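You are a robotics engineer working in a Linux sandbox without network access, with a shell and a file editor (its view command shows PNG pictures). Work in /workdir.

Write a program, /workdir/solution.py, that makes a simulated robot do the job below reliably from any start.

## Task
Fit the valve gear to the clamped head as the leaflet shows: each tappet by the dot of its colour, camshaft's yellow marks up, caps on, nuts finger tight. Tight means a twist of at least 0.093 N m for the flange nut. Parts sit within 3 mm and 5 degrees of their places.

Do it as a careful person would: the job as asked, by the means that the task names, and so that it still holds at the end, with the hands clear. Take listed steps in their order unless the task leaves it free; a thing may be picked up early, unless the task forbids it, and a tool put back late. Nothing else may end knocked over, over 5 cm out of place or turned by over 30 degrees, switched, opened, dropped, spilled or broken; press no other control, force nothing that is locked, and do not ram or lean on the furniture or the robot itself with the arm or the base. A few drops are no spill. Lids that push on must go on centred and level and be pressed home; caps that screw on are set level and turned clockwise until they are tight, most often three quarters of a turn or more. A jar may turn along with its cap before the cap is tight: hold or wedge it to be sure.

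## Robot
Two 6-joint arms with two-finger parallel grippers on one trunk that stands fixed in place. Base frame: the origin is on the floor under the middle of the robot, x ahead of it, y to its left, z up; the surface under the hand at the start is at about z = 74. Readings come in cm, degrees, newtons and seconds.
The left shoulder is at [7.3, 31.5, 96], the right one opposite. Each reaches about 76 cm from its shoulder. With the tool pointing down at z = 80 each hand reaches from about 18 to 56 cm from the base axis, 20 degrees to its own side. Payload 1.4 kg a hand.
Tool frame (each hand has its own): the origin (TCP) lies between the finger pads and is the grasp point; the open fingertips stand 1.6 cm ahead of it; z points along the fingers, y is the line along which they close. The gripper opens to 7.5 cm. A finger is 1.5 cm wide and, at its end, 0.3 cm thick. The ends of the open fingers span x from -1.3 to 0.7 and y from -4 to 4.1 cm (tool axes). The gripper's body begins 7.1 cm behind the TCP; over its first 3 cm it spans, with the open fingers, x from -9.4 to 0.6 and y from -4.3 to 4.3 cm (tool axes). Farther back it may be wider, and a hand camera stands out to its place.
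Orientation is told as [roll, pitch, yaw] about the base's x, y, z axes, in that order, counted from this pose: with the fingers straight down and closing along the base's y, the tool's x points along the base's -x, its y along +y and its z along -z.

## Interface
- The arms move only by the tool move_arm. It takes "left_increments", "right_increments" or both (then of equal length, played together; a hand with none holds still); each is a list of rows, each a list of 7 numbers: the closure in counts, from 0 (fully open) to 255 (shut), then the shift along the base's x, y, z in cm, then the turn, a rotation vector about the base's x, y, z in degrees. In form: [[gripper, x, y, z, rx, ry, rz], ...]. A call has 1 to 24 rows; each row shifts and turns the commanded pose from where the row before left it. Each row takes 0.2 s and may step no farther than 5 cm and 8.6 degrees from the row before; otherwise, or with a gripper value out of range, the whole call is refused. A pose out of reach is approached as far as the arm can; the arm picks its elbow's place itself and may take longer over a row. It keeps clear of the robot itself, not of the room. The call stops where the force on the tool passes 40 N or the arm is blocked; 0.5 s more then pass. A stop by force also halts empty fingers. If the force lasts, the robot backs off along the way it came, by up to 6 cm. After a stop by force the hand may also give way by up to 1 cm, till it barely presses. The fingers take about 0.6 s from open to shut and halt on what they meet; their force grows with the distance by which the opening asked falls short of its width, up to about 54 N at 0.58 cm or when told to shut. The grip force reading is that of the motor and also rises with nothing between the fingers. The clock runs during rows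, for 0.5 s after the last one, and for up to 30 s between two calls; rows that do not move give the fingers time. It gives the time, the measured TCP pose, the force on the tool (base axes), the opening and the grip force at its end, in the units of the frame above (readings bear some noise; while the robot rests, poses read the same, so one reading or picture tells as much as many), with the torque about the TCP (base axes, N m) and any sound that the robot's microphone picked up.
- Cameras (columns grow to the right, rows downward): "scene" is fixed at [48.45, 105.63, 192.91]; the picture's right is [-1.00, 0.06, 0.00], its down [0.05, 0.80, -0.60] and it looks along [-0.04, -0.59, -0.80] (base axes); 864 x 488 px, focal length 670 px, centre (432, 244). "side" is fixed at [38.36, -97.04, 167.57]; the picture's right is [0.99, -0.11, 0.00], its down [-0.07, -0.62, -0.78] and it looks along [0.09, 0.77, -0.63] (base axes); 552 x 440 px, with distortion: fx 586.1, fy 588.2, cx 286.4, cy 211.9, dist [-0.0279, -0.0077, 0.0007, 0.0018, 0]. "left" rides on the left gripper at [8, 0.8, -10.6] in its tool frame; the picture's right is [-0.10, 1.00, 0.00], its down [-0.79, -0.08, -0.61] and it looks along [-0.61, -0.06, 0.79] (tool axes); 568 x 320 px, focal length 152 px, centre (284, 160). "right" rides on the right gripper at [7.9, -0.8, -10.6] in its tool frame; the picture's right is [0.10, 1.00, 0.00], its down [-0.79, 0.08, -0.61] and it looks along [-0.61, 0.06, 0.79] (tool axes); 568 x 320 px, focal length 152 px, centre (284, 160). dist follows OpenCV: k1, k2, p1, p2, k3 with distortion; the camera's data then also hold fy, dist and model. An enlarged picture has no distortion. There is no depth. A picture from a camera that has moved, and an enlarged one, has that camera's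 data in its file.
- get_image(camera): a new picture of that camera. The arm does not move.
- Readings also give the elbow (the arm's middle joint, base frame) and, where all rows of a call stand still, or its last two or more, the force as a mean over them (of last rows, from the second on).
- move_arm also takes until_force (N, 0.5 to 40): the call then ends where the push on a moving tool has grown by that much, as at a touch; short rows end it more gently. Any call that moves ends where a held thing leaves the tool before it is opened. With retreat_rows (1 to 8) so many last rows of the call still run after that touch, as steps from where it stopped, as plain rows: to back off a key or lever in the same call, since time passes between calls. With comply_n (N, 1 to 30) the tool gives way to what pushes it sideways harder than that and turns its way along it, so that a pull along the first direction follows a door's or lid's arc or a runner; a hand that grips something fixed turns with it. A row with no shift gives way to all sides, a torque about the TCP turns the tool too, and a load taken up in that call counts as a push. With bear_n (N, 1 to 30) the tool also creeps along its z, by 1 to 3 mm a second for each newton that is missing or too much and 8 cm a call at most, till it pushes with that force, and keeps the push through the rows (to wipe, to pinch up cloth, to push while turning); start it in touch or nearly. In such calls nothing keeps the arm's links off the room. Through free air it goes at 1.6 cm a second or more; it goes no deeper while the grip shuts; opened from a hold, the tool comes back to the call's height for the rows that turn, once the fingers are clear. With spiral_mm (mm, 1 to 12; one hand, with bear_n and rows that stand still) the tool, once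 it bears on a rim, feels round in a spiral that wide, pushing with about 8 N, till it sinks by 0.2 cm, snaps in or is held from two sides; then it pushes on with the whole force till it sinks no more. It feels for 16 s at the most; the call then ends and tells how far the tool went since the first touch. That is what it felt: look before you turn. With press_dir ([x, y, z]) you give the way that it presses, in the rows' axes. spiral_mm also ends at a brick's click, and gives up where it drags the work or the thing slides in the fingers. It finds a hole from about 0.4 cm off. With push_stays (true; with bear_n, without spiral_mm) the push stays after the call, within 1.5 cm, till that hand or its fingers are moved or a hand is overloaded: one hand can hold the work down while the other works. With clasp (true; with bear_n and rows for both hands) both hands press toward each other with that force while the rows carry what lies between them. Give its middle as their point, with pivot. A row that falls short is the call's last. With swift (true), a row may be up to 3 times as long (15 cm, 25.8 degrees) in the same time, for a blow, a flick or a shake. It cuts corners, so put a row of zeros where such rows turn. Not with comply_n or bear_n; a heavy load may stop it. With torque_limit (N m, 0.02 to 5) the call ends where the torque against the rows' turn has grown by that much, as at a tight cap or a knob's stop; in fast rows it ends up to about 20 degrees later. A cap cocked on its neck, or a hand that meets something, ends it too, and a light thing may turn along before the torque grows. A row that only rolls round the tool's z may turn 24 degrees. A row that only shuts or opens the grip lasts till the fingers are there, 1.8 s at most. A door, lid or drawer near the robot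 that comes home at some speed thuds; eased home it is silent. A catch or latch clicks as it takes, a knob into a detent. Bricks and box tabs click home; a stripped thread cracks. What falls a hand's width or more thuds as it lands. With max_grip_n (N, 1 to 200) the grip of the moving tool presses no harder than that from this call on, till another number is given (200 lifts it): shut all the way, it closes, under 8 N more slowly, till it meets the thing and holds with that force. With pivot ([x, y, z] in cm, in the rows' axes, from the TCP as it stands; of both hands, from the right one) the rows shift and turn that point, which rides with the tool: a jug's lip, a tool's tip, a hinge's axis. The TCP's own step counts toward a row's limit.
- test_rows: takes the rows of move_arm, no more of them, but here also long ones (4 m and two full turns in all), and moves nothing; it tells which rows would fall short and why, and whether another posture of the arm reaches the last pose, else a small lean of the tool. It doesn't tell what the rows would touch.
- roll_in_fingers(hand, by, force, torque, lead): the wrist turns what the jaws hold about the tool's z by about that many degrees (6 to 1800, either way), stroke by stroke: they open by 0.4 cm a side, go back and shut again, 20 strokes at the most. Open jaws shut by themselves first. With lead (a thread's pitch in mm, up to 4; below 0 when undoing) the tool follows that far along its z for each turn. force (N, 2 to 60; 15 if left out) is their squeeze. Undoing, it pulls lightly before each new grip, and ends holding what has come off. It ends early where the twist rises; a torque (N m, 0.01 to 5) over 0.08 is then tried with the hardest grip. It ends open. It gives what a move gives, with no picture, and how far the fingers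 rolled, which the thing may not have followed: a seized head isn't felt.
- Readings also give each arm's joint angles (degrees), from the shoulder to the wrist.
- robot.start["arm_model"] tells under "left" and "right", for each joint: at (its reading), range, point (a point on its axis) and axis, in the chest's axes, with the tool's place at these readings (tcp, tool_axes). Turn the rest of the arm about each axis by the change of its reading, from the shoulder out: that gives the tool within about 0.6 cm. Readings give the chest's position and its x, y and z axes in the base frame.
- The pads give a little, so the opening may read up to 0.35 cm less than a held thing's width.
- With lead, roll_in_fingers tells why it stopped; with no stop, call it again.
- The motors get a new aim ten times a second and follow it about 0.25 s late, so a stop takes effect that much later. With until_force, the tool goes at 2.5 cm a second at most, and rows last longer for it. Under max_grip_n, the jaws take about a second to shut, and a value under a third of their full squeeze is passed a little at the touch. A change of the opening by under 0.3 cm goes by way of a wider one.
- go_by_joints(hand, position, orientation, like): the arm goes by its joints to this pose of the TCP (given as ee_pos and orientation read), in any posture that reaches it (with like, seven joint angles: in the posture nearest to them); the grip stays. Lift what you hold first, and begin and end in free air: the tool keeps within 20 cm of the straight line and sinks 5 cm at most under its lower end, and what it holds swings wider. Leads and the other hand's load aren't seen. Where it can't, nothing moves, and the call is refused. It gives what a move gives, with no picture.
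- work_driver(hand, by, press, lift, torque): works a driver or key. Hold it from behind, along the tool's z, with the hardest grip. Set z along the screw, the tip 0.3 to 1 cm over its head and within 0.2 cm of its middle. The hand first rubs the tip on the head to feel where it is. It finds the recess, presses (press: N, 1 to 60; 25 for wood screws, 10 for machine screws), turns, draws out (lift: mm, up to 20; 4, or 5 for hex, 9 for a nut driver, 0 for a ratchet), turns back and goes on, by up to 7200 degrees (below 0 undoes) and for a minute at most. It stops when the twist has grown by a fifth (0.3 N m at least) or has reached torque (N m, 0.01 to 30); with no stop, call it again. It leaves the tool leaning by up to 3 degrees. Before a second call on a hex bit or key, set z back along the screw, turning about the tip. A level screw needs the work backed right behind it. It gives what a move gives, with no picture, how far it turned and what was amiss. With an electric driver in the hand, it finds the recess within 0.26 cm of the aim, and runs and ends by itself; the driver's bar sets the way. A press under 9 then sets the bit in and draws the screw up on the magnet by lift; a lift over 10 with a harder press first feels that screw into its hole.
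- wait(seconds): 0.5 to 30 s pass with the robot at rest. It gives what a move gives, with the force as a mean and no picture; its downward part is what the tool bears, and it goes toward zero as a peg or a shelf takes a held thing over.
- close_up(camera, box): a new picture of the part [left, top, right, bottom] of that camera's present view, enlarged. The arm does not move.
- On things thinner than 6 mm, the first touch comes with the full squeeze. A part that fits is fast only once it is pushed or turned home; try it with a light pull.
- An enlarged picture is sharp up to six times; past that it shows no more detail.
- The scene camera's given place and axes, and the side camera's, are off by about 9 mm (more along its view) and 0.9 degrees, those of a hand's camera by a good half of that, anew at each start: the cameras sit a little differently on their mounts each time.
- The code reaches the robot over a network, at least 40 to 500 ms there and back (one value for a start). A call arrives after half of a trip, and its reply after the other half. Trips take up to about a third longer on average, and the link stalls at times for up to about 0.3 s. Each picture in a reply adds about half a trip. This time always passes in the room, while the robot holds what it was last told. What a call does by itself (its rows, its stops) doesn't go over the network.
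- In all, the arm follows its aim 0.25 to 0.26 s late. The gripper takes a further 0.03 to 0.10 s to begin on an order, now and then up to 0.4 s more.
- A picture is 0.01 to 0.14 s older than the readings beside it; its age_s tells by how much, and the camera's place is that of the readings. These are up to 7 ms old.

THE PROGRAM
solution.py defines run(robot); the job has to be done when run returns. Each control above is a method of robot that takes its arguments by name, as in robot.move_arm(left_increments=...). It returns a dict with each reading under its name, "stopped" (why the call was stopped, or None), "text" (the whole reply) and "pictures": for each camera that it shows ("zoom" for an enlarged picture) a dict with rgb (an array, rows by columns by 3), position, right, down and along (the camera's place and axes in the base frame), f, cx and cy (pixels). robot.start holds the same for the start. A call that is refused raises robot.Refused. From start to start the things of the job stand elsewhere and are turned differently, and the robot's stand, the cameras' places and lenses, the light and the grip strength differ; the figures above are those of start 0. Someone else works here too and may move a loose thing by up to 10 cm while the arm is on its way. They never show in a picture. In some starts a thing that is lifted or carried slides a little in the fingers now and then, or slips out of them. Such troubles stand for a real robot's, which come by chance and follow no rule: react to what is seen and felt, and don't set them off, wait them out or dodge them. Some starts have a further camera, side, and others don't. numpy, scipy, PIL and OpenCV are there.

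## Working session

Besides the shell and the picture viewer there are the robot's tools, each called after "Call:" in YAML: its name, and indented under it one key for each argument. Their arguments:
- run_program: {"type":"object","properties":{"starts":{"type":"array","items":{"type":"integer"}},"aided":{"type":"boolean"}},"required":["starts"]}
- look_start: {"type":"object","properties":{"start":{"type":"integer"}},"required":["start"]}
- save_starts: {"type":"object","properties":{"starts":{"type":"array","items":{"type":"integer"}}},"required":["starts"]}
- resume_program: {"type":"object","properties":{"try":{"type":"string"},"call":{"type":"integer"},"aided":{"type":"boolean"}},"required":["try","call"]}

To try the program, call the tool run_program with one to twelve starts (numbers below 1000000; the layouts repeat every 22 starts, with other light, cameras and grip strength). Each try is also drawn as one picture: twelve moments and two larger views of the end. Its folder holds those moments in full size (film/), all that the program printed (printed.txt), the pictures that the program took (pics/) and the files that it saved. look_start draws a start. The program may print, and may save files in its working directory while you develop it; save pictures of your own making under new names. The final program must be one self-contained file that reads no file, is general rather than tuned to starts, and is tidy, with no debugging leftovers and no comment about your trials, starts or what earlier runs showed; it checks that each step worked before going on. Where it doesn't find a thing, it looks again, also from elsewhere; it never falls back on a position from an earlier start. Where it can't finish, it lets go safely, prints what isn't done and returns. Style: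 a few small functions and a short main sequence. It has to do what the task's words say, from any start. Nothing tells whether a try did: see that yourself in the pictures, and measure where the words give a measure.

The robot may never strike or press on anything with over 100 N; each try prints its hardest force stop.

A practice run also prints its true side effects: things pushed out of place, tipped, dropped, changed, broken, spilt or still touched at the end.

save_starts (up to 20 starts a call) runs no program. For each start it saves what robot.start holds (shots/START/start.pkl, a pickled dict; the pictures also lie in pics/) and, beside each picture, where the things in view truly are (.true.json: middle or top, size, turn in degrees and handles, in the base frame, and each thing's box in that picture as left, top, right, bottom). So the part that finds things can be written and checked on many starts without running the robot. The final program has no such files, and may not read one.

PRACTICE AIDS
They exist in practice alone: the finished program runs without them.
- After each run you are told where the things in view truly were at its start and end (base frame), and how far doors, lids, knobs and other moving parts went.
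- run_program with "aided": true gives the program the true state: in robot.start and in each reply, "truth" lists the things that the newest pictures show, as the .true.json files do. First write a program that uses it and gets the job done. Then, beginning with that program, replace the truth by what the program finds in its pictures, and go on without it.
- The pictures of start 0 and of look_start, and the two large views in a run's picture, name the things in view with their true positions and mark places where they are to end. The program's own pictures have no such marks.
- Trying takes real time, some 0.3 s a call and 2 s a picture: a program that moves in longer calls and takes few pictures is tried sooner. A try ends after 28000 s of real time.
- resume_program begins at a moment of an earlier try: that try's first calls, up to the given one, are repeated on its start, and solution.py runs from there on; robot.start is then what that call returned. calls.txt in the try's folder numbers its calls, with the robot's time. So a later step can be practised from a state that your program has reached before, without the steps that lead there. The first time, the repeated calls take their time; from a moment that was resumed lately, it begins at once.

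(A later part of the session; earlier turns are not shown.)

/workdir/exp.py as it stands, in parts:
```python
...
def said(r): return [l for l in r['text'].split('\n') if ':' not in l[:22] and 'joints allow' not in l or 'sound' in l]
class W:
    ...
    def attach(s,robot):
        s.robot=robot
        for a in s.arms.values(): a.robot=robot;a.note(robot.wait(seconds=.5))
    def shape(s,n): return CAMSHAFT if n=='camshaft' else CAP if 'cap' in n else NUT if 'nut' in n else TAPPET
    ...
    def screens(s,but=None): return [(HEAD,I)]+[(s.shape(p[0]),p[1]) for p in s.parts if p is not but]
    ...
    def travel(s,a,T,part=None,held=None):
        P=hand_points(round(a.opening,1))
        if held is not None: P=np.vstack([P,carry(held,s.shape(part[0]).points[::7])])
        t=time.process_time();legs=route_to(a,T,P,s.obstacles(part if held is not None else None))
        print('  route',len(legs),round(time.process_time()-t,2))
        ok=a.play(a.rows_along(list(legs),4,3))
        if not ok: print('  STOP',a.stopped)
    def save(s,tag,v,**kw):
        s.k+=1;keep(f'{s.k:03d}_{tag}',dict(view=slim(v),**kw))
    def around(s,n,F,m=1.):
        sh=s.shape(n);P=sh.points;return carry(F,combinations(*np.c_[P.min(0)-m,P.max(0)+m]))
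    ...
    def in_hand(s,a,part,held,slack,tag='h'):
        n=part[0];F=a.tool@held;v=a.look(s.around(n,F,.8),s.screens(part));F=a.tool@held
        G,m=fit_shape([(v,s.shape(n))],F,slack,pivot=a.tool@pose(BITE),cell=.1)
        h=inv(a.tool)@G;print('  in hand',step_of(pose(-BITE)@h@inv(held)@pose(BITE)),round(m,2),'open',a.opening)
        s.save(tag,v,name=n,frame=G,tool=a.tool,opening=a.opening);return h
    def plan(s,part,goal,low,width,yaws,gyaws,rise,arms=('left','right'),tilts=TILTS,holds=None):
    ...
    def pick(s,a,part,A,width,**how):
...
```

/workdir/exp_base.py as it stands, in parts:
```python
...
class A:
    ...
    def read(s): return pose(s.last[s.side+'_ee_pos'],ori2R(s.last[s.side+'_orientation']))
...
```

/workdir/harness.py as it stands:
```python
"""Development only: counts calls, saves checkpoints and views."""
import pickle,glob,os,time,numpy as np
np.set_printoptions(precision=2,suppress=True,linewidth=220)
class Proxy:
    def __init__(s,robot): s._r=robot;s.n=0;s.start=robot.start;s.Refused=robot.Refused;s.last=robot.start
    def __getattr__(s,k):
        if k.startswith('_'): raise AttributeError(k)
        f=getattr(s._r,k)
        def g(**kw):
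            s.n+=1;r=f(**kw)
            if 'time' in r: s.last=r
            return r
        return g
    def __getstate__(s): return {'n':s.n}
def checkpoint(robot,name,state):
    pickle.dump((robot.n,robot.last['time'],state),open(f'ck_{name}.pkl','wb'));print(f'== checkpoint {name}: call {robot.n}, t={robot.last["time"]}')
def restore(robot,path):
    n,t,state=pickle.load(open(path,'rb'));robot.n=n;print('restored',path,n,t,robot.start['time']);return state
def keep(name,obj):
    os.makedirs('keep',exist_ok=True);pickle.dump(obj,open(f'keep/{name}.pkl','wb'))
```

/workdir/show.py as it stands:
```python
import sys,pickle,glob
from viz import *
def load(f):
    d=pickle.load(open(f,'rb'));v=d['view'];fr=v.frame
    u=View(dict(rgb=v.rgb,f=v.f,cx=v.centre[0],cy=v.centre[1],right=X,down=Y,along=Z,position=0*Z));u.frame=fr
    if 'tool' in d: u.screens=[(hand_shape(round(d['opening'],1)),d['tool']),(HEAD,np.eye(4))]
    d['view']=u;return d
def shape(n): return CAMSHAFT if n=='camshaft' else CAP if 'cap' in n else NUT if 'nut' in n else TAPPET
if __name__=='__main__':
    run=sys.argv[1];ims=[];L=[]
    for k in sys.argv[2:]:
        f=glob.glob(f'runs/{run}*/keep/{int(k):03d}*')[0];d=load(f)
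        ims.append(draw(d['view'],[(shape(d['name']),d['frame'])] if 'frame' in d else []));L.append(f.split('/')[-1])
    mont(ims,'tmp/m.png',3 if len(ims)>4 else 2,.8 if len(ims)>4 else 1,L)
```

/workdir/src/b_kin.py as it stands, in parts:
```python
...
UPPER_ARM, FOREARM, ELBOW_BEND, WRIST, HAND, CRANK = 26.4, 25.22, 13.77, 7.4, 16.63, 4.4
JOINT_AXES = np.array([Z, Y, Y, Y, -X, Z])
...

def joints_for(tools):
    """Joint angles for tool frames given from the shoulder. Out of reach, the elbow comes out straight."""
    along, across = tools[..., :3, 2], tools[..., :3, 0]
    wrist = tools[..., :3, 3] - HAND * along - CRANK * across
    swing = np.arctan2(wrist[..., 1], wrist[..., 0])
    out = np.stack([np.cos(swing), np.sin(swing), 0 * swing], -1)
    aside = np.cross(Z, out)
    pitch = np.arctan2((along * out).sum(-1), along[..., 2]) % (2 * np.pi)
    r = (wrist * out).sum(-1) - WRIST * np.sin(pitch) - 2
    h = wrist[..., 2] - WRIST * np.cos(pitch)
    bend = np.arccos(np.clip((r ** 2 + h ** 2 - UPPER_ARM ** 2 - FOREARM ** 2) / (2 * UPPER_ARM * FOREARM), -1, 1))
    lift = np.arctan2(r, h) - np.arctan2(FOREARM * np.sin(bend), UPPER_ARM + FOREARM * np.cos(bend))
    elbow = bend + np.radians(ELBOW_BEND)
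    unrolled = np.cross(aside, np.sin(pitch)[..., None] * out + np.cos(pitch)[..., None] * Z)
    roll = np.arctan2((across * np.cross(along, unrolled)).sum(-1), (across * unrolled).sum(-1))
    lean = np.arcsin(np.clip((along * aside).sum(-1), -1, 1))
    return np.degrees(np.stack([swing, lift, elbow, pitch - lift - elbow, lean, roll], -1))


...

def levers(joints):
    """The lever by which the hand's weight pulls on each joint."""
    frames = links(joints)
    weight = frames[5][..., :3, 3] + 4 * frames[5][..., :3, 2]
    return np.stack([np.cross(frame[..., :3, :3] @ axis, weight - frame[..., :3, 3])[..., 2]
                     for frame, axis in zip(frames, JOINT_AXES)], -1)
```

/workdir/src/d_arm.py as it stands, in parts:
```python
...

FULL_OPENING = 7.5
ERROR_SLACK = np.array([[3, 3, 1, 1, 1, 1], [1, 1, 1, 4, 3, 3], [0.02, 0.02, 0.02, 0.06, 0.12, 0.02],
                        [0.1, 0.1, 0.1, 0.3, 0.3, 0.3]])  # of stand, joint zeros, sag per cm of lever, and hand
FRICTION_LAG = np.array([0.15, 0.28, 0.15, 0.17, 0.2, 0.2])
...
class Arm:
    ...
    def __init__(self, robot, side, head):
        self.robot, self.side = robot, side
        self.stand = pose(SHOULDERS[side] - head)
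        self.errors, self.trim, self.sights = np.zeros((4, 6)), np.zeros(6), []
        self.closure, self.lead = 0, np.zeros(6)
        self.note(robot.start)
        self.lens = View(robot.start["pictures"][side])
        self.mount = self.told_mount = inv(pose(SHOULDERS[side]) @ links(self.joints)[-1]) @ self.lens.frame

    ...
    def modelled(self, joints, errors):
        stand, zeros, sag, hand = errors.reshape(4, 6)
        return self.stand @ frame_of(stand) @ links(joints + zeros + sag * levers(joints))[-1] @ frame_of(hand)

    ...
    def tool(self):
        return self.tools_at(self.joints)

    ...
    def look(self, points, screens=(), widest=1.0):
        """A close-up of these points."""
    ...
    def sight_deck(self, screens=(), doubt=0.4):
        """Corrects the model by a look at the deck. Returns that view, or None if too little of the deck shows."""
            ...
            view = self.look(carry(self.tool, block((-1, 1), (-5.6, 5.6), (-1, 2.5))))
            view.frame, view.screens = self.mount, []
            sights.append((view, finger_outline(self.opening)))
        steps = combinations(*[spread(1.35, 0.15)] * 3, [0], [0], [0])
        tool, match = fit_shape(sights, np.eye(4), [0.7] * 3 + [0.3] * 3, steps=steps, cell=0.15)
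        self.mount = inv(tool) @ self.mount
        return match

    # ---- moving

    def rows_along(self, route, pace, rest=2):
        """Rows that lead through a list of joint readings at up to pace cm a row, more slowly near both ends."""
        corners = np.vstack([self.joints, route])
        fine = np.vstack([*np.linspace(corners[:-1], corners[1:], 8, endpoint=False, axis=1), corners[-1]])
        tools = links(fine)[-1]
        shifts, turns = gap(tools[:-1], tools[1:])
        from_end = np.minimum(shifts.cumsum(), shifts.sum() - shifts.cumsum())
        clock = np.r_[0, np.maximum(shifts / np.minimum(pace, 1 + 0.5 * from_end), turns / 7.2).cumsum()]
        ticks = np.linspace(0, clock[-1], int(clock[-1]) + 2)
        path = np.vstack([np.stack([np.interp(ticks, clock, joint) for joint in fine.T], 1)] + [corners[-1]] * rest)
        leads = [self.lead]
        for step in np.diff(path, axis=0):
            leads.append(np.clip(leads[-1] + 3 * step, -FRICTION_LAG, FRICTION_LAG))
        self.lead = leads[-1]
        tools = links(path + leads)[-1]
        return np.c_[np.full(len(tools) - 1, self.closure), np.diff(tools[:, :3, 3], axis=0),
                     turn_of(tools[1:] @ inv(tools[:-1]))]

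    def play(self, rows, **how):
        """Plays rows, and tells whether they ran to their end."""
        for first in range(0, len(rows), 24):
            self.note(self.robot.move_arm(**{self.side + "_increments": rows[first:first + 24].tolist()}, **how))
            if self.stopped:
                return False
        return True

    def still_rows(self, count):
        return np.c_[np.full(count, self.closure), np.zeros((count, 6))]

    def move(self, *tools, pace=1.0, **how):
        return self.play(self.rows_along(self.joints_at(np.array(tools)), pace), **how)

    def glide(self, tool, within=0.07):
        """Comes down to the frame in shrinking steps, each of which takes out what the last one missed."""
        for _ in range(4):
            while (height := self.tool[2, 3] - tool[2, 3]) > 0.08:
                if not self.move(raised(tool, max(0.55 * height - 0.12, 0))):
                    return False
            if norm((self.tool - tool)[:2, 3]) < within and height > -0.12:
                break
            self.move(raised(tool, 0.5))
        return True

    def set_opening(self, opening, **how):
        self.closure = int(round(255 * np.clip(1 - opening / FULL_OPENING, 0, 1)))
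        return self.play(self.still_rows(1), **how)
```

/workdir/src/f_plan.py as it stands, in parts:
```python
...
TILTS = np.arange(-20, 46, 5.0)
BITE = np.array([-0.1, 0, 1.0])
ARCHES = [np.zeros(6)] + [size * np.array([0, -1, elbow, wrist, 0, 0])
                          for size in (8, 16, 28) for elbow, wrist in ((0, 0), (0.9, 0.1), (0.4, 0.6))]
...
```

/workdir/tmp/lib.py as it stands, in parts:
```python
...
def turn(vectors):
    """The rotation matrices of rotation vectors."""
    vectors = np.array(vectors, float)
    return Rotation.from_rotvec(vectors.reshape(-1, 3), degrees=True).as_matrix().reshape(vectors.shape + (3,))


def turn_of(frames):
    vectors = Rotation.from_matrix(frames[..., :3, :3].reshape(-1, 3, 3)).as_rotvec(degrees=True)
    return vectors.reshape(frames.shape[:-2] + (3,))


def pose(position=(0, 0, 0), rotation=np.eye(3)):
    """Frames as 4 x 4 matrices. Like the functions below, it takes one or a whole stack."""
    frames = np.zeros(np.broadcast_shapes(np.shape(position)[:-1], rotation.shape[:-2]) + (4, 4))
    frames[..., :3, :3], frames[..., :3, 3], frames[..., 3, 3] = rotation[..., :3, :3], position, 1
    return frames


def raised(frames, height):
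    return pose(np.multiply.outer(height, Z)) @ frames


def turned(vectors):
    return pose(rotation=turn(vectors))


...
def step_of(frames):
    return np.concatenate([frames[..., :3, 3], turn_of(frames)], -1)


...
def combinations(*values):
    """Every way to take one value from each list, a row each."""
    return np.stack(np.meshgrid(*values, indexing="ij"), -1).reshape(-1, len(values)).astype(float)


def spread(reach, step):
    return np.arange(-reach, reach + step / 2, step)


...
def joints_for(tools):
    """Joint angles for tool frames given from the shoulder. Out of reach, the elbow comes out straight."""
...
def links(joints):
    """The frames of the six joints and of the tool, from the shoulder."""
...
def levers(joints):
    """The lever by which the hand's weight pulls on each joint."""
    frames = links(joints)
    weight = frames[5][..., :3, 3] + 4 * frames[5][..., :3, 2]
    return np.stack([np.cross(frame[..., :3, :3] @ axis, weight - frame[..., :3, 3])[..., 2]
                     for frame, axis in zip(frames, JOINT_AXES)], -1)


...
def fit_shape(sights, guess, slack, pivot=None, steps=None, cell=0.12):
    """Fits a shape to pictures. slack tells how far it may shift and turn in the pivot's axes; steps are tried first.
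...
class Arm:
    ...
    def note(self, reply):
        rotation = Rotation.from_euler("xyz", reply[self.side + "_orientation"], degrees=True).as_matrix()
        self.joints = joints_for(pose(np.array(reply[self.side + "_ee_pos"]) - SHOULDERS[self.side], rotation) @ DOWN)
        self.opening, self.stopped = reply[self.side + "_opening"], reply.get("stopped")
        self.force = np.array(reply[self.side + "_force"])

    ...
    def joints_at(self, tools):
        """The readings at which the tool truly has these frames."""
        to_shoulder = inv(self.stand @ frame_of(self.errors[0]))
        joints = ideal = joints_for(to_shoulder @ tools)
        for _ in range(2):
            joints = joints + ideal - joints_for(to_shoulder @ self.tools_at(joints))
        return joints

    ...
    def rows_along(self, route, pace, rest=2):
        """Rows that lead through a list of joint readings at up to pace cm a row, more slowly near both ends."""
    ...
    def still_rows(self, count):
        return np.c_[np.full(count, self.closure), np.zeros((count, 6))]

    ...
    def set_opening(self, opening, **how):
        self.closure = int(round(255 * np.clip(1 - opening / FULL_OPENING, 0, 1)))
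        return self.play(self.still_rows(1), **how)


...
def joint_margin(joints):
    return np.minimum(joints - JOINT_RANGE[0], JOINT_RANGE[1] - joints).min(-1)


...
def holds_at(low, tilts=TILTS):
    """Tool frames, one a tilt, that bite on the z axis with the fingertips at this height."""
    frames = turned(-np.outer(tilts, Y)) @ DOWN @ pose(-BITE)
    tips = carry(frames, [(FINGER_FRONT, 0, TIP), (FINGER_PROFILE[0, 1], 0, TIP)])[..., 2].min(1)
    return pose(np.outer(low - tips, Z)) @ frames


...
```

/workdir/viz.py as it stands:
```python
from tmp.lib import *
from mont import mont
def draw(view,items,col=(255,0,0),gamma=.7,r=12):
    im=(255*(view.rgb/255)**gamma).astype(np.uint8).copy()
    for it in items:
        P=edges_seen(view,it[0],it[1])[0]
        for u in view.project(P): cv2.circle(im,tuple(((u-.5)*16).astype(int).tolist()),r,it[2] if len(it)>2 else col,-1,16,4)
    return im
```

Call:
resume_program:
  try: "022_start1"
  call: 241

```text
start 1: the program ran to its end; ended at 443 s after 35 calls; force stops 0; side effects: cam nut4 is still touched; cam cap3 is still touched; cam head is still touched; picture: runs/023_start1/film.png
truly, at the start (base frame, cm): camshaft middle [26.5, -0.7, 77.9], turned -90.0 degrees; silver tappet middle [27.0, 26.5, 75.3], turned -16.0 degrees; black tappet middle [37.2, 45.1, 75.3], turned 73.0 degrees; black tappet middle [45.6, 25.0, 75.3], turned -95.0 degrees; silver tappet middle [32.0, 34.4, 75.3], turned -74.0 degrees; silver tappet middle [47.6, 36.1, 75.3], turned -65.0 degrees; black tappet middle [37.8, 29.8, 75.3], turned -94.0 degrees; black tappet middle [55.8, 30.7, 75.3], turned 73.0 degrees; silver tappet middle [56.8, 20.6, 75.3], turned -159.0 degrees; camshaft cap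 middle [45.2, -36.0, 75.0], turned -16.0 degrees; camshaft cap middle [61.0, -29.6, 75.0], turned -145.0 degrees; camshaft cap middle [51.4, -44.5, 75.0], turned 6.0 degrees; flange nut middle [25.3, -27.6, 74.7], turned 5.0 degrees; flange nut middle [37.5, -31.3, 74.7], turned 115.0 degrees; flange nut middle [29.0, -33.1, 74.7], turned 139.0 degrees; flange nut middle [37.6, -38.5, 74.7], turned -179.0 degrees
truly, at the end (base frame, cm): camshaft middle [43.5, -0.7, 85.0], turned -90.0 degrees; silver tappet middle [27.0, 26.5, 75.3], turned -16.0 degrees; black tappet middle [37.2, 45.1, 75.3], turned 73.0 degrees; black tappet middle [45.6, 25.0, 75.3], turned -95.0 degrees; silver tappet middle [32.0, 34.4, 75.3], turned -74.0 degrees; silver tappet middle [47.6, 36.1, 75.3], turned -65.0 degrees; black tappet middle [37.8, 29.8, 75.3], turned -94.0 degrees; black tappet middle [55.8, 30.7, 75.3], turned 73.0 degrees; silver tappet middle [56.8, 20.6, 75.3], turned -159.0 degrees; camshaft cap middle [43.5, 0.0, 86.0], turned -90.0 degrees; camshaft cap middle [61.0, -29.6, 75.0], turned -145.0 degrees; camshaft cap middle [43.5, -19.4, 86.0], turned 90.0 degrees; flange nut middle [25.3, -27.6, 74.7], turned 5.0 degrees; flange nut middle [37.5, -31.3, 74.7], turned 115.0 degrees; flange nut middle [29.0, -33.1, 74.7], turned 139.0 degrees; flange nut middle [40.8, -19.5, 88.3], turned 73.0 degrees
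n 60 [-0.01 -0.72 13.52] [ -3.12  -0.54 -89.55] open 1.2 [ 1.4 -3.4  7.3] [0.19, -0.21, 0.01]  []
  seen [ -2.67 -19.53  13.51  -1.78   1.32  33.78] 0.9211416401655188
    pull [-0.03 -0.73 13.56] [ -3.2   -0.62 -89.55] open 1.2 [-3.7 -2.9  3.3] [-0.07, -0.44, 0.05]  []
    back [-0.01 -0.71 13.51] [ -3.2   -0.62 -89.65] open 1.2 [-1.1 -3.1  8.9] [0.05, -0.22, 0.06]  []
    open [-0.55 -0.84 13.68] [ -4.2    0.07 -89.16] open 2.6 [ 1.4 -0.6  0.8] [0.0, 0.05, 0.02]  []
  seen [ -2.67 -19.6   13.7   -1.37   0.69  34.52] 0.9296987599065454
    spin -180 [-0.56 -1.41 12.47] [ 1.65  4.58 88.39] open 2.6 [ 0.1 -1.4  1.5] [0.06, -0.03, 0.0]  []
    shut [-0.2  -1.4  12.46] [ 1.03  3.97 88.82] open 1.48 [ 2.1 -2.3  1.2] [0.02, -0.05, -0.05]  []
  seen [  -2.57  -19.46   13.9    -3.42    1.37 -106.59] 0.5268184602228221
    spin 60 [-1.57 -0.96 12.44] [-1.13  4.49 30.24] open 1.34 [-7.3 -2.4  5.1] [0.1, -0.06, 0.05]  []
    spin 60 [-1.62  0.56 12.42] [ -1.22   4.27 -28.77] open 1.32 [-2.1  2.6  6.3] [0.09, -0.24, 0.05]  []
    spin 60 [-0.04  1.55 12.35] [ -0.02   2.82 -88.68] open 1.32 [-2.8  1.9  5.7] [-0.07, -0.02, 0.07]  []
  seen [ -2.67 -19.43  13.92   2.1   -1.14  72.2 ] 0.882003553181799
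    open [-0.11  1.35 12.22] [ -0.64   2.64 -89.07] open 2.6 [-1.2  2.   6.2] [-0.03, 0.02, 0.02]  []
  seen [ -2.64 -19.67  13.7    0.6    0.21  74.69] 0.8168718708725581
    spin -180 [-1.42 -1.6  11.72] [ 3.12  4.16 74.75] open 2.72 [13.1  2.4  6.5] [-0.26, 2.74, -2.81]  []
    shut [-0.89 -1.73 11.63] [ 2.14  3.12 73.6 ] open 1.5 [12.6  0.9  6.5] [-0.1, 3.22, -3.01]  []
  seen [  -2.59  -19.5    13.79   -3.92    2.58 -133.62] 0.5743016215238228
    spin 60 [-1.94 -1.04 11.67] [-0.43  5.41 30.39] open 1.53 [-6.6 -3.3  3. ] [0.21, -0.04, 0.07]  []
    spin 60 [-2.31  0.9  11.72] [ -0.87   5.73 -28.78] open 1.26 [-2.3  2.1  6.6] [0.08, -0.34, 0.04]  []
    spin 60 [-0.11  2.31 11.62] [  1.02   4.4  -88.1 ] open 1.25 [-1.   3.4  5.8] [0.1, -0.56, -0.05]  []
  seen [ -2.67 -19.43  13.85   2.71  -0.91  77.11] 0.9014468908866171
    open [-0.18  2.03 11.51] [  0.73   4.08 -88.49] open 2.63 [-1.3  2.4  4.2] [-0.02, -0.07, 0.04]  []
  seen [ -2.66 -19.49  13.77   2.94  -0.35  70.33] 0.7944233547057675
    spin -180 [-1.77 -2.08 11.11] [ 3.06  5.38 72.31] open 2.74 [13.3  0.4  8.7] [-0.14, 3.01, -3.28]  []
    shut [-1.26 -2.2  11.02] [ 2.29  4.26 70.97] open 1.48 [12.8 -1.6  7.2] [0.04, 3.3, -3.44]  []
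  seen [  -2.63  -19.47   13.84   -4.48    3.45 -125.67] 0.5248707232578889
```

```bash
cd /workdir && head -34 runs/023_start1/printed.txt | cut -c1-220; ls runs/023_start1/keep | tr '\n' ' '; python3 show.py 023 38 39 40 41 42 43
```

```text
restored /workdir/runs/022_start1/ck_over.pkl 241 397.6 397.6
  bear 4 {} [-0.01 -0.   -0.61] [3.3 0.8 5.4] 2.3 None []
     [ 0.04 -0.04 13.57] [-0.24  0.65  0.05] open 1.39 [3.3 0.8 5.4] [-0.03, 0.12, 0.05]  []
time: 402.4
left_ee_pos: [24.94, 50.95, 100.26]
left_orientation: [-1.5, 3.3, -0.6]
left_force: [0.2, 0.0, -0.3]
left_mean force: [0.21, -0.02, -0.01]
left_wrist_torque: [0.02, 0.0, 0.0]
left_opening: 4.05
left_grasp_force: 0.1
left_joint angles: [-41.3, 12.3, 0.0, 86.4, 84.7, 91.1, -41.8]
left_elbow: [11.7, 35.01, 121.79]
right_ee_pos: [40.92, -19.05, 89.51]
right_orientation: [0.5, -1.8, 0.6]
right_force: [3.3, 0.8, 5.4]
right_mean force: [2.24, 0.27, 3.6]
right_wrist_torque: [-0.03, 0.12, 0.05]
right_opening: 1.39
right_grasp_force: 50.8
right_joint angles: [15.6, 30.4, 0.0, 84.9, 62.8, 90.0, 15.0]
right_elbow: [20.8, -25.92, 118.8]
right joints allow a turn about the tool's z of: [100.0, -140.0]
chest position: [0.02, 0.01, 95.98]
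chest axes: [[1.0, 0.0, 0.0], [0.0, 1.0, 0.0], [0.0, 0.0, 1.0]]
  seen [ -2.62 -19.5   13.63  -0.93  -0.52 151.63] 0.8450836671544145
    spin -90 [-0.07  0.51 13.62] [ 2.19  0.44 88.8 ] open 1.2 [3.1 4.9 6.2] [-0.23, -0.19, -0.29]  []
  seen [ -2.7  -19.55  13.53   0.33   1.88 -86.53] 0.9084882470380107
    spin 60 [ 0.53  0.32 13.54] [ 0.57 -1.17 30.54] open 1.2 [-2.8 -3.1  5.2] [0.22, 0.09, 0.08]  []
    spin 60 [ 0.63 -0.33 13.56] [ -0.45  -0.96 -29.88] open 1.2 [ 5.9 -0.2  7.2] [-0.02, 0.28, 0.02]  []
    spin 60 [-0.01 -0.72 13.52] [ -3.12  -0.54 -89.55] open 1.2 [ 1.4 -3.4  7.3] [0.19, -0.21, 0.01]  []
  seen [ -2.67 -19.53  13.51  -1.78   1.32  33.78] 0.9211416401655188
    pull [-0.03 -0.73 13.56] [ -3.2   -0.62 -89.55] open 1.2 [-3.7 -2.9  3.3] [-0.07, -0.44, 0.05]  []
    back [-0.01 -0.71 13.51] [ -3.2   -0.62 -89.65] open 1.2 [-1.1 -3.1  8.9] [0.05, -0.22, 0.06]  []
038_roll.pkl 039_roll.pkl 040_roll.pkl 041_roll.pkl 042_roll.pkl 043_roll.pkl 044_roll.pkl 045_roll.pkl 046_roll.pkl 047_roll.pkl 048_roll.pkl 
```

View /workdir/tmp/m.png

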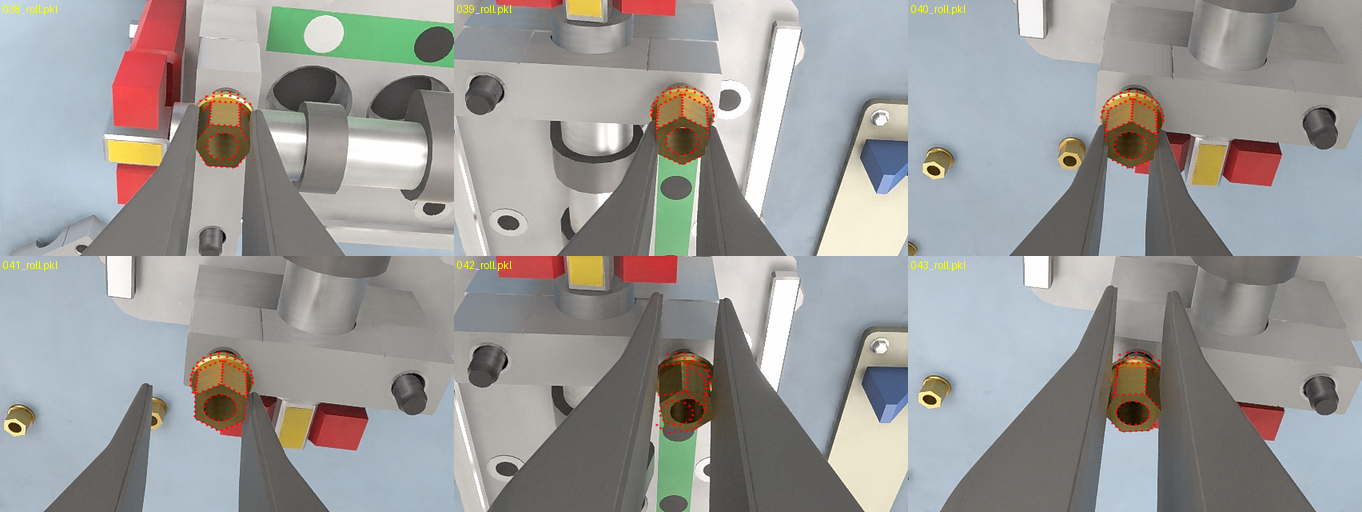

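```bash
cd /workdir && cat > solution.py <<'E'
import sys; sys.path.insert(0,'/workdir')
from exp import *
def run(robot):
    robot=Proxy(robot);w=restore(robot,'/workdir/runs/016_start1/ck_setup.pkl');w.attach(robot)
    a=w.arms['right'];log=[];rng=np.random.default_rng(0);S=SHOULDERS['right']
    w.travel(a,pose([0,-19.5,24])@DOWN)
    r=robot.go_by_joints(hand='right',position=[40,-22,95],orientation=[0,0,0]);a.note(r);print(r['right_ee_pos'],r['right_orientation'],said(r))
    aim=[pose(np.array([40,-22,95.])-S)@DOWN]
    def play(rows,tag,**how):
        for x in rows: aim[0]=pose(aim[0][:3,3]+x[1:4],turn(x[4:])@aim[0][:3,:3])
        a.play(np.array(rows),**how);L=robot.last
        log.append(dict(tag=tag,aim=joints_for(aim[0]),q=a.joints,F=np.array(L['right_force']),T=np.array(L['right_wrist_torque']),mF=L.get('right_mean force'),stop=a.stopped,J=L['right_joint angles']))
    def go(T,tag): play(a.rows_along(a.joints_at(np.array([T])),3,3),tag)
    for k in range(14):
        T=pose([rng.uniform(-12,8),rng.uniform(-45,-5),rng.uniform(18,24)],turn(Z*rng.uniform(-50,80))@turn(-Y*rng.uniform(0,35)))@DOWN
        if joint_margin(a.joints_at(T))<3: continue
        go(T,'far')
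        for i in range(4):
            d=np.r_[rng.normal(0,.4,3),rng.normal(0,.7,3)]
            play([np.r_[a.closure,d/2]]*2+list(a.still_rows(3)),'small')
    a.set_opening(3.5);G=pose([0,-19.5,BEARING-1.2])@turned(0*Z)@holds_at(0,np.array([0.]))[0]
    G=pose([2.6,-19.5,12])@holds_at(0,np.array([0.]))[0]
    go(raised(G,6),'far');go(raised(G,2),'far');go(G,'far');go(G,'far');a.set_opening(0);print(a.opening)
    prev=np.zeros(6)
    for k in range(24):
        d=np.r_[rng.uniform(-1.2,1.2,3),rng.uniform(-3,3,3)];e=d-prev;prev=d
        play([np.r_[a.closure,e/3]]*3+list(a.still_rows(3)),'grip')
    pickle.dump(log,open('log.pkl','wb'))
E
```

```text
(no output)
```

Call:
resume_program:
  try: "016_start1"
  call: 42

```text
start 1: the program ran to its end; ended at 260 s after 99 calls; force stops 0; side effects: none; picture: runs/024_start1/film.png
truly, at the start (base frame, cm): camshaft middle [26.5, -0.7, 77.9], turned -90.0 degrees; silver tappet middle [27.0, 26.5, 75.3], turned -16.0 degrees; black tappet middle [37.2, 45.1, 75.3], turned 73.0 degrees; black tappet middle [45.6, 25.0, 75.3], turned -95.0 degrees; silver tappet middle [32.0, 34.4, 75.3], turned -74.0 degrees; silver tappet middle [47.6, 36.1, 75.3], turned -65.0 degrees; black tappet middle [37.8, 29.8, 75.3], turned -94.0 degrees; black tappet middle [55.8, 30.7, 75.3], turned 73.0 degrees; silver tappet middle [56.8, 20.6, 75.3], turned -159.0 degrees; camshaft cap middle [45.2, -36.0, 75.0], turned -16.0 degrees; camshaft cap middle [61.0, -29.6, 75.0], turned -145.0 degrees; camshaft cap middle [51.4, -44.5, 75.0], turned 6.0 degrees; flange nut middle [25.3, -27.6, 74.7], turned 5.0 degrees; flange nut middle [37.5, -31.3, 74.7], turned 115.0 degrees; flange nut middle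 [29.0, -33.1, 74.7], turned 139.0 degrees; flange nut middle [37.6, -38.5, 74.7], turned -179.0 degrees
truly, at the end (base frame, cm): camshaft middle [26.5, -0.7, 77.9], turned -90.0 degrees; silver tappet middle [27.0, 26.5, 75.3], turned -16.0 degrees; black tappet middle [37.2, 45.1, 75.3], turned 73.0 degrees; black tappet middle [45.6, 25.0, 75.3], turned -95.0 degrees; silver tappet middle [32.0, 34.4, 75.3], turned -74.0 degrees; silver tappet middle [47.6, 36.1, 75.3], turned -65.0 degrees; black tappet middle [37.8, 29.8, 75.3], turned -94.0 degrees; black tappet middle [55.8, 30.7, 75.3], turned 73.0 degrees; silver tappet middle [56.8, 20.6, 75.3], turned -159.0 degrees; camshaft cap middle [45.2, -36.0, 75.0], turned -16.0 degrees; camshaft cap middle [61.0, -29.6, 75.0], turned -145.0 degrees; camshaft cap middle [51.4, -44.5, 75.0], turned 6.0 degrees; flange nut middle [25.3, -27.6, 74.7], turned 5.0 degrees; flange nut middle [37.5, -31.3, 74.7], turned 115.0 degrees; flange nut middle [29.0, -33.1, 74.7], turned 139.0 degrees; flange nut middle [37.6, -38.5, 74.7], turned -179.0 degrees
restored /workdir/runs/016_start1/ck_setup.pkl 42 59.5 59.5
  route 8 0.08
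[40.03, -21.91, 94.9] [0.0, 0.3, -0.1] []
0.74
```

```bash
cd /workdir && cat > t9.py <<'E'
from exp import *
import matplotlib;matplotlib.use('Agg');import matplotlib.pyplot as plt
E
python3 t9.py 2>&1 | tail -1; cat > t9.py <<'E'
from exp import *
log=pickle.load(open('runs/024_start1/log.pkl','rb'))
def jac(q):
    fr=links(q);tcp=fr[-1][:3,3]
    ax=np.array([f[:3,:3]@x for f,x in zip(fr,JOINT_AXES)])
    return np.c_[np.cross(ax,tcp-np.array([f[:3,3] for f in fr[:6]]))/100,ax]
D=np.array([l['aim']-l['q'] for l in log]);TAU=np.array([jac(l['q'])@np.r_[l['F'],l['T']] for l in log]);tag=np.array([l['tag'] for l in log]);LV=np.array([levers(l['q']) for l in log])
print([l['stop'] for l in log if l['stop']])
for j in range(6):
    g=tag=='grip'
    p=np.polyfit(TAU[g,j],D[g,j],1);print('joint',j,'grip: deg/Nm',p,'res',np.std(D[g,j]-np.polyval(p,TAU[g,j])).round(3),'tau range',TAU[g,j].min().round(2),TAU[g,j].max().round(2))
    f=~g;A=np.c_[TAU[f,j],LV[f,j],np.ones(f.sum())];c=np.linalg.lstsq(A,D[f,j],rcond=None)[0];print('    free',np.round(c,4).tolist(),'res',np.std(D[f,j]-A@c).round(3),'std D',D[f,j].std().round(3),'tau pct',np.percentile(TAU[f,j],[0,10,50,90,100]))
for l,d,t in list(zip(log,D,TAU))[:22]: print(l['tag'],d,t)
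E
python3 t9.py
```

```text
ModuleNotFoundError: No module named 'matplotlib'
[]
joint 0 grip: deg/Nm [-0.74  0.07] res 0.202 tau range -1.7 1.83
    free [-0.1995, 0.0, 0.1176] res 0.147 std D 0.155 tau pct [-0.75 -0.31  0.01  0.3   0.7 ]
joint 1 grip: deg/Nm [-0.31  0.4 ] res 0.554 tau range -2.56 1.8
    free [0.084, -0.0167, -0.5488] res 0.37 std D 0.383 tau pct [-1.08 -0.31 -0.01  0.41  0.58]
joint 2 grip: deg/Nm [-0.62 -0.23] res 0.305 tau range -2.39 1.89
    free [-0.4061, -0.0118, -0.4627] res 0.269 std D 0.339 tau pct [-1.   -0.68 -0.08  0.63  0.85]
joint 3 grip: deg/Nm [-0.21 -0.36] res 1.379 tau range -1.11 1.15
    free [0.339, 0.0123, 0.0274] res 0.263 std D 0.289 tau pct [-0.6  -0.47 -0.1   0.43  0.62]
joint 4 grip: deg/Nm [-5.44  0.03] res 0.79 tau range -0.39 0.23
    free [0.1933, 0.0707, -0.0703] res 0.283 std D 0.293 tau pct [-0.25 -0.12 -0.    0.1   0.33]
joint 5 grip: deg/Nm [-6.78  0.14] res 0.283 tau range -0.19 0.47
    free [-0.6115, 0.0, 0.0875] res 0.222 std D 0.225 tau pct [-0.14 -0.06  0.    0.09  0.12]
far [-0.02 -0.4   0.41 -0.42 -0.29  0.22] [ 0.12 -0.27 -0.59 -0.34  0.05  0.03]
small [ 0.28 -0.42  0.16 -0.1  -0.58  0.44] [-0.14  0.58  0.15 -0.16  0.03 -0.  ]
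small [-0.19 -0.36  0.15 -0.29 -0.25 -0.29] [ 0.7   0.12 -0.14 -0.16  0.33  0.07]
small [ 0.08  0.28 -0.62  0.42 -0.47  0.22] [-0.55  0.29  0.61  0.36 -0.17 -0.05]
small [ 0.25  0.15 -0.14 -0.04 -0.38  0.25] [-0.3  -0.13 -0.25 -0.15 -0.1  -0.01]
far [ 0.25  0.07  0.24 -0.12  0.02  0.18] [-0.17 -0.3  -0.51 -0.3  -0.12  0.03]
small [ 0.21  0.47 -0.09 -0.33  0.02 -0.11] [0.26 0.23 0.55 0.36 0.09 0.  ]
small [ 0.13 -0.15 -0.09  0.01  0.15  0.26] [ 0.13  0.27  0.19  0.04  0.05 -0.05]
small [ 0.07  0.3  -0.22  0.18  0.43  0.07] [-0.24  0.28  0.82  0.62 -0.09 -0.1 ]
small [ 0.06  0.6  -0.2   0.24  0.56 -0.03] [ 0.02 -0.24 -0.12  0.08 -0.03 -0.02]
far [-0.02  0.01  0.02  0.14  0.26 -0.06] [ 0.08 -0.08 -0.54 -0.47  0.02  0.02]
small [ 0.04  0.53 -0.33  0.17  0.12 -0.19] [0.19 0.12 0.59 0.46 0.1  0.06]
small [-0.13 -0.58  0.48 -0.15  0.34 -0.07] [-0.03 -0.25 -0.6  -0.38 -0.01  0.06]
small [ 0.11  0.07 -0.41  0.39 -0.06 -0.1 ] [ 0.07  0.   -0.04 -0.06  0.04 -0.  ]
small [ 0.14  0.   -0.02 -0.07 -0.35 -0.02] [-0.2   0.19  0.03 -0.11 -0.12 -0.04]
far [ 0.24  0.55 -0.52  0.02  0.07 -0.15] [0.1  0.05 0.42 0.42 0.07 0.07]
small [-0.17 -0.18  0.35 -0.36  0.41 -0.12] [-0.13  0.07  0.32  0.29 -0.06  0.05]
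small [ 0.19 -0.51  0.18 -0.37  0.    0.2 ] [-0.75 -0.04 -0.54 -0.53 -0.25 -0.13]
small [-0.03 -0.05 -0.32  0.06  0.09 -0.07] [0.33 0.56 0.66 0.39 0.07 0.07]
small [ 0.14  0.22 -0.17  0.07  0.15  0.  ] [0.33 0.37 0.75 0.59 0.04 0.09]
far [-0.15 -0.4  -0.1   0.44 -0.18 -0.33] [-0.02 -0.37 -0.74 -0.46 -0.01 -0.05]
small [ 0.12 -0.48  0.13 -0.26 -0.47  0.07] [-0.4  -0.01 -0.51 -0.44 -0.12 -0.07]
```

```bash
cd /workdir && cat >> t9.py <<'E'
print('----')
g=tag=='grip'
A=np.c_[TAU[g],np.ones(g.sum())];c=np.linalg.lstsq(A,D[g],rcond=None)[0];print(c.T,(D[g]-A@c).std(0),D[g].std(0))
for l,d,t in list(zip(log,D,TAU))[-12:]: print(l['tag'],l['q'],d,t,l['F'],l['mF'],l['T'])
E
python3 t9.py | sed -n '/----/,$p'
```

```text
----
[[-0.77  0.46 -0.73  0.94  0.43 -0.02  0.06]
 [ 0.08 -1.35  1.26 -0.73  0.17  0.08  0.25]
 [ 0.07  0.76 -1.85  1.61 -0.37  0.1  -0.3 ]
 [-0.15 -0.47  2.23 -3.62 -0.13  2.11  0.06]
 [ 0.78 -0.83  1.41 -1.68 -5.62  0.03  0.12]
 [-0.01  0.33 -0.53  0.3   0.28 -7.37  0.2 ]] [0.16 0.3  0.23 1.03 0.4  0.19] [0.71 0.65 0.88 1.39 1.16 1.37]
grip [13.76 38.97 75.16 60.52 -0.7  18.08] [ 0.38 -0.67  0.95  0.21  0.61 -1.99] [-0.54 -0.44 -1.55 -1.11 -0.15  0.34] [5.9 1.  0.7] [7.46, 2.4, 1.59] [-0.13  0.31 -0.29]
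grip [14.11 42.02 70.57 64.71 -1.4  17.99] [ 1.31  2.08 -0.91 -0.42 -1.26 -1.21] [-1.7  -1.26  0.33  0.79  0.    0.16] [-4.7 -4.7  2.7] [-6.28, -4.23, 2.39] [ 0.71 -0.52 -0.34]
grip [14.22 39.05 75.   60.72 -0.96 15.75] [ 0.92 -0.35  0.31  1.31 -0.2   0.31] [-1.09  0.15 -0.92 -0.74 -0.13  0.02] [ 5.5 -1.1 -0.2] [7.02, -0.29, 0.98] [ 0.15  0.55 -0.04]
grip [13.97 41.58 71.2  64.13 -0.39 14.45] [ 0.43  1.11 -0.76  0.79 -0.34 -1.5 ] [-0.17 -0.42  0.41  0.47  0.13  0.19] [-3.4 -0.8  0.8] [-4.02, -1.06, 0.61] [ 0.22 -0.36 -0.22]
grip [13.48 40.98 72.05 63.27 -0.03 14.55] [-0.32  0.15  0.31 -0.77  0.21 -0.55] [ 0.38 -0.83 -1.08 -0.32 -0.05  0.08] [3.1 1.8 2.5] [5.25, 2.67, 1.86] [-0.34  0.38 -0.01]
grip [13.95 42.65 69.5  65.57  0.11 12.54] [ 0.53  0.68 -0.69 -0.13 -0.67 -1.37] [-0.23  0.37  1.06  0.73  0.02  0.2 ] [-4.1 -1.1 -0.7] [-5.2, -1.63, -0.79] [ 0.11 -0.25 -0.24]
grip [13.54 43.32 68.59 66.23  0.5  12.93] [ 0.08  1.61  0.76 -1.53  2.25  1.82] [-0.17 -2.29 -1.67 -0.26 -0.39 -0.19] [ 2.  -0.3  5.4] [0.99, -0.02, 5.77] [-0.32 -0.07  0.17]
grip [13.26 40.83 72.52 62.8   1.2  12.44] [-0.23  1.04  1.55  0.1   2.14 -2.46] [ 0.49 -2.46 -2.38 -0.51 -0.26  0.4 ] [4.7 3.2 6.6] [6.35, 3.26, 5.78] [-0.78  0.43 -0.29]
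grip [13.65 40.83 72.3  62.99  0.49 12.22] [ 0.09  0.17 -0.91  0.11  0.05 -1.52] [ 0.59  1.41  1.87  1.15 -0.01  0.24] [-4.5  0.8 -2.2] [-2.35, 0.62, -2.39] [-0.32  0.12 -0.22]
grip [14.33 40.96 72.12 63.09 -0.77 12.9 ] [ 1.15  0.8  -0.19 -0.27 -1.61  1.51] [-0.97 -0.32  0.19  0.4   0.21 -0.17] [-0.9 -2.9  1.1] [-1.88, -4.03, 0.44] [0.61 0.14 0.09]
grip [13.31 39.39 74.69 60.98  0.49 13.07] [-1.47  0.76  0.63  1.1   1.05 -0.59] [ 1.83 -0.89 -1.19 -0.53 -0.02  0.15] [2.1 5.1 2.1] [1.71, 5.17, 1.6] [-0.82  0.02  0.01]
grip [13.36 45.17 65.43 69.46  0.63 13.16] [-0.65 -0.07 -1.54  0.3   1.23  0.59] [ 0.92  1.8   1.89  0.58  0.05 -0.08] [-5.4  0.6 -4.6] [-8.23, -1.01, -4.57] [-0.09 -0.48  0.1 ]
```

```bash
cd /workdir && python3 - <<'E'
s=open('src/b_kin.py').read()
old=s[s.index("def levers(joints):"):]
new='''def torques(joints, point, force):
    """The torques on the joints, in N cm, of a force at this point of the tool frame."""
    frames = links(joints)
    place = (frames[-1] @ [*point, 1])[..., :3]
    return np.stack([np.cross(frame[..., :3, :3] @ axis, place - frame[..., :3, 3]) @ force
                     for frame, axis in zip(frames, JOINT_AXES)], -1)


'''
s=s.replace(old,new)
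s=s.replace("\n\ndef joints_for","HAND_MIDDLE = (-CRANK, 0, 4 - HAND)\nSTIFFNESS = np.radians([8000, 8000, 8000, 1000, 1000, 1000])  # N cm a degree\n\n\ndef joints_for",1).replace("]])\nHAND_MIDDLE","]])\nHAND_MIDDLE")
open('src/b_kin.py','w').write(s)
s=open('src/d_arm.py').read()
s=s.replace("sag * levers(joints)","sag * torques(joints, HAND_MIDDLE, Z)")
old=s[s.index("    # ---- moving"):]
new='''    # ---- moving

    def play(self, aims, **how):
        """Sends the motors through these joint angles, one a row. Tells whether they ran to the end."""
        tools = links(np.vstack([self.aim, aims]))[-1]
        rows = np.c_[np.full(len(aims), self.closure), np.diff(tools[:, :3, 3], axis=0), turn_of(tools[1:] @ inv(tools[:-1]))]
        for first in range(0, len(rows), 24):
            self.note(self.robot.move_arm(**{self.side + "_increments": rows[first:first + 24].tolist()}, **how))
            if self.stopped:
                self.aim = self.joints + self.bend(self.joints, 0 * Z)
                return False
        self.aim = aims[-1]
        return True

    def bend(self, joints, push):
        """How far the aim must lie beyond the joints to bear the load and to push with this force."""
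        return torques(joints, BITE, self.load * Z + push) / STIFFNESS

    def follow(self, route, pace, push=None, rest=2, **how):
        """Goes through a list of joint readings at up to pace cm a row, more slowly near both ends.

        A move in touch with something has a push, if only a zero one. After a free one, what it missed is learnt.
        """
        corners = np.vstack([self.joints, route])
        fine = np.vstack([*np.linspace(corners[:-1], corners[1:], 8, endpoint=False, axis=1), corners[-1]])
        tools = links(fine)[-1]
        shifts, turns = gap(tools[:-1], tools[1:])
        from_end = np.minimum(shifts.cumsum(), shifts.sum() - shifts.cumsum())
        clock = np.r_[0, np.maximum(shifts / np.minimum(pace, 1 + 0.5 * from_end), turns / 7).cumsum()]
        ticks = np.linspace(0, clock[-1], int(clock[-1]) + 3)
        path = np.stack([np.interp(ticks, clock, joint) for joint in fine.T], 1)
        leads = [self.lead]
        for step in np.diff(path, axis=0):
            leads.append(np.clip(leads[-1] + 3 * step, -FRICTION_LAG, FRICTION_LAG))
        aims = path + leads + self.bend(path, 0 * Z if push is None else push)
        aims += np.maximum(1 - np.arange(len(aims)) / min(len(aims) - 1, 4), 0)[:, None] * (self.aim - aims[0])
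        self.lead = leads[-1]
        done = self.play(np.vstack([aims[1:]] + [aims[-1]] * rest), **how)
        if done and push is None:
            self.aim = self.aim + 0.7 * (self.joints - path[-1])
        return done

    def move(self, *tools, pace=1.0, **how):
        return self.follow(self.joints_at(np.array(tools)), pace, **how)

    def glide(self, tool, within=0.07):
        """Comes down to the frame in shrinking steps, each of which takes out what the last one missed."""
        for attempt in range(4):
            if attempt:
                self.move(raised(tool, 0.5))
            for _ in range(6):
                height = self.tool[2, 3] - tool[2, 3]
                if height < 0.08 or not self.move(raised(tool, max(0.55 * height - 0.12, 0))):
                    break
            if self.stopped or norm((self.tool - tool)[:2, 3]) < within * (1 + attempt / 3) and height > -0.12:
                break
        return not self.stopped

    def set_opening(self, opening, **how):
        self.closure = int(round(255 * np.clip(1 - opening / FULL_OPENING, 0, 1)))
        return self.play(self.aim[None], **how)


'''
s=s.replace(old,new)
s=s.replace("""        self.closure, self.lead = 0, np.zeros(6)
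        self.note(robot.start)
""","""        self.note(robot.start)
        self.closure, self.load, self.aim, self.lead = 0, 0.0, self.joints, np.zeros(6)
""")
s=s.replace("FULL_OPENING = 7.5\n","FULL_OPENING = 7.5\nBITE = np.array([-0.1, 0, 1.0])\n")
open('src/d_arm.py','w').write(s)
s=open('src/f_plan.py').read()
s=s.replace("BITE = np.array([-0.1, 0, 1.0])\n","")
open('src/f_plan.py','w').write(s)
s=open('exp.py').read()
s=s.replace("ok=a.play(a.rows_along(list(legs),4,3))","ok=a.follow(legs,4,rest=3)")
s=s.replace("a.note(robot.wait(seconds=.5))","a.note(robot.wait(seconds=.5));a.load=getattr(a,'load',0.);a.aim=getattr(a,'aim',a.joints+a.lead)")
open('exp.py','w').write(s)
E
python3 -c "import dev;dev.load()"; sed -n 1,14p src/b_kin.py
cat > solution.py <<'E'
import sys; sys.path.insert(0,'/workdir')
from exp import *
def run(robot):
    robot=Proxy(robot);w=restore(robot,'/workdir/runs/021_start1/ck_caps.pkl');w.attach(robot)
    a=w.arms['right'];CT=BEARING+2
    nuts=[p for p in w.parts if 'nut' in p[0]];nuts.sort(key=lambda p:-p[1][0,3])
    part=nuts[0];x,y=-2.6,-19.5;goal=pose([x,y,CT+.3]);Y6=np.arange(0,360,60.);hold=holds_at(.4,np.array([0.]))
    c,a,A,B,*_=w.plan(part,goal,.4,1.3,Y6,np.array([70.]),4,('right',),holds=hold)
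    held=w.pick(a,part,A,1.3)
    def at(z):
        F=B@held;R=turn(np.degrees(np.cross(F[:3,2],Z)))@F[:3,:3];return pose([x,y,z],R)@inv(held)
    S=pose([x,y,0])
    show=lambda t='':print('   ',t,step_of(inv(S)@a.tool@inv(hold[0]))[:3],np.degrees(np.cross(-Z,a.tool[:3,2]))[:2],'D',a.aim-a.joints,'open',a.opening,a.force,robot.last['right_wrist_torque'],a.stopped or '',said(robot.last))
    w.travel(a,at(STUD_TOP+1.6),part,held)
    for i,z in enumerate((.9,.15)):
        b=a.tool;print('  deck',a.sight_deck(w.screens(part)+[(NUT,a.tool@held)]) is not None,step_of(inv(b)@a.tool))
        if i==0: held=w.in_hand(a,part,held,[.1,.03,.1,1,2,1],'over')
        n=robot.n;a.glide(at(STUD_TOP+z),(.3,.07)[i]);print('  settled',robot.n-n);show()
    checkpoint(robot,'over',(w,held))
    z=13.7;a.move(at(z),pace=.2,push=0*Z);show('on');a.move(at(z),push=-4*Z);show('push')
    def see():
        a.sight_deck(w.screens(part))
        part[1]=pose([x,y,13.5],a.tool@held);v=a.look(w.around('nut',part[1],1.2),w.screens(part))
        G,m=fit_shape([(v,NUT)],part[1],[.1,.1,.5,2,2,20],steps=combinations([0],[0],spread(.6,.05),[0],[0],spread(30,6)),cell=.06);print('  seen',step_of(inv(S)@G),round(m,2));w.save('roll',v,name='nut',frame=G,tool=a.tool,opening=a.opening);return G[2,3]
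    T=lambda z,p:S@pose(z*Z)@turned(np.outer(p,Z))@hold[0]
    for k in range(8):
        a.move(*T(z,np.linspace(70,-50,7)[1:]),push=-4*Z);show('turned')
        a.move(a.tool,push=0*Z);a.set_opening(2.8);show('open')
        a.move(*T(z,np.linspace(-50,70,7)[1:]));show('back')
        z=see();a.move(T(z,[70])[0]);show('fix');a.set_opening(0);show('shut')
E
```

```text
# ---------------------------------------------------------------- the arms' geometry

DOWN = np.diag([-1.0, 1.0, -1.0, 1.0])
SHOULDERS = {"left": np.array([6.0, 30.0, 96.0]), "right": np.array([6.0, -30.0, 96.0])}
UPPER_ARM, FOREARM, ELBOW_BEND, WRIST, HAND, CRANK = 26.4, 25.22, 13.77, 7.4, 16.63, 4.4
JOINT_AXES = np.array([Z, Y, Y, Y, -X, Z])
JOINT_STEPS = np.array([0 * X, 2 * X, UPPER_ARM * Z, FOREARM * Z, WRIST * Z, 0 * Z])
JOINT_ZEROS = np.array([0, 0, -ELBOW_BEND, ELBOW_BEND, 0, 0])
JOINT_RANGE = np.array([[-100, -45, 32, -85, -75, -114], [100, 112, 168, 85, 75, 114]])
HAND_MIDDLE = (-CRANK, 0, 4 - HAND)
STIFFNESS = np.radians([8000, 8000, 8000, 1000, 1000, 1000])  # N cm a degree


def joints_for(tools):
```

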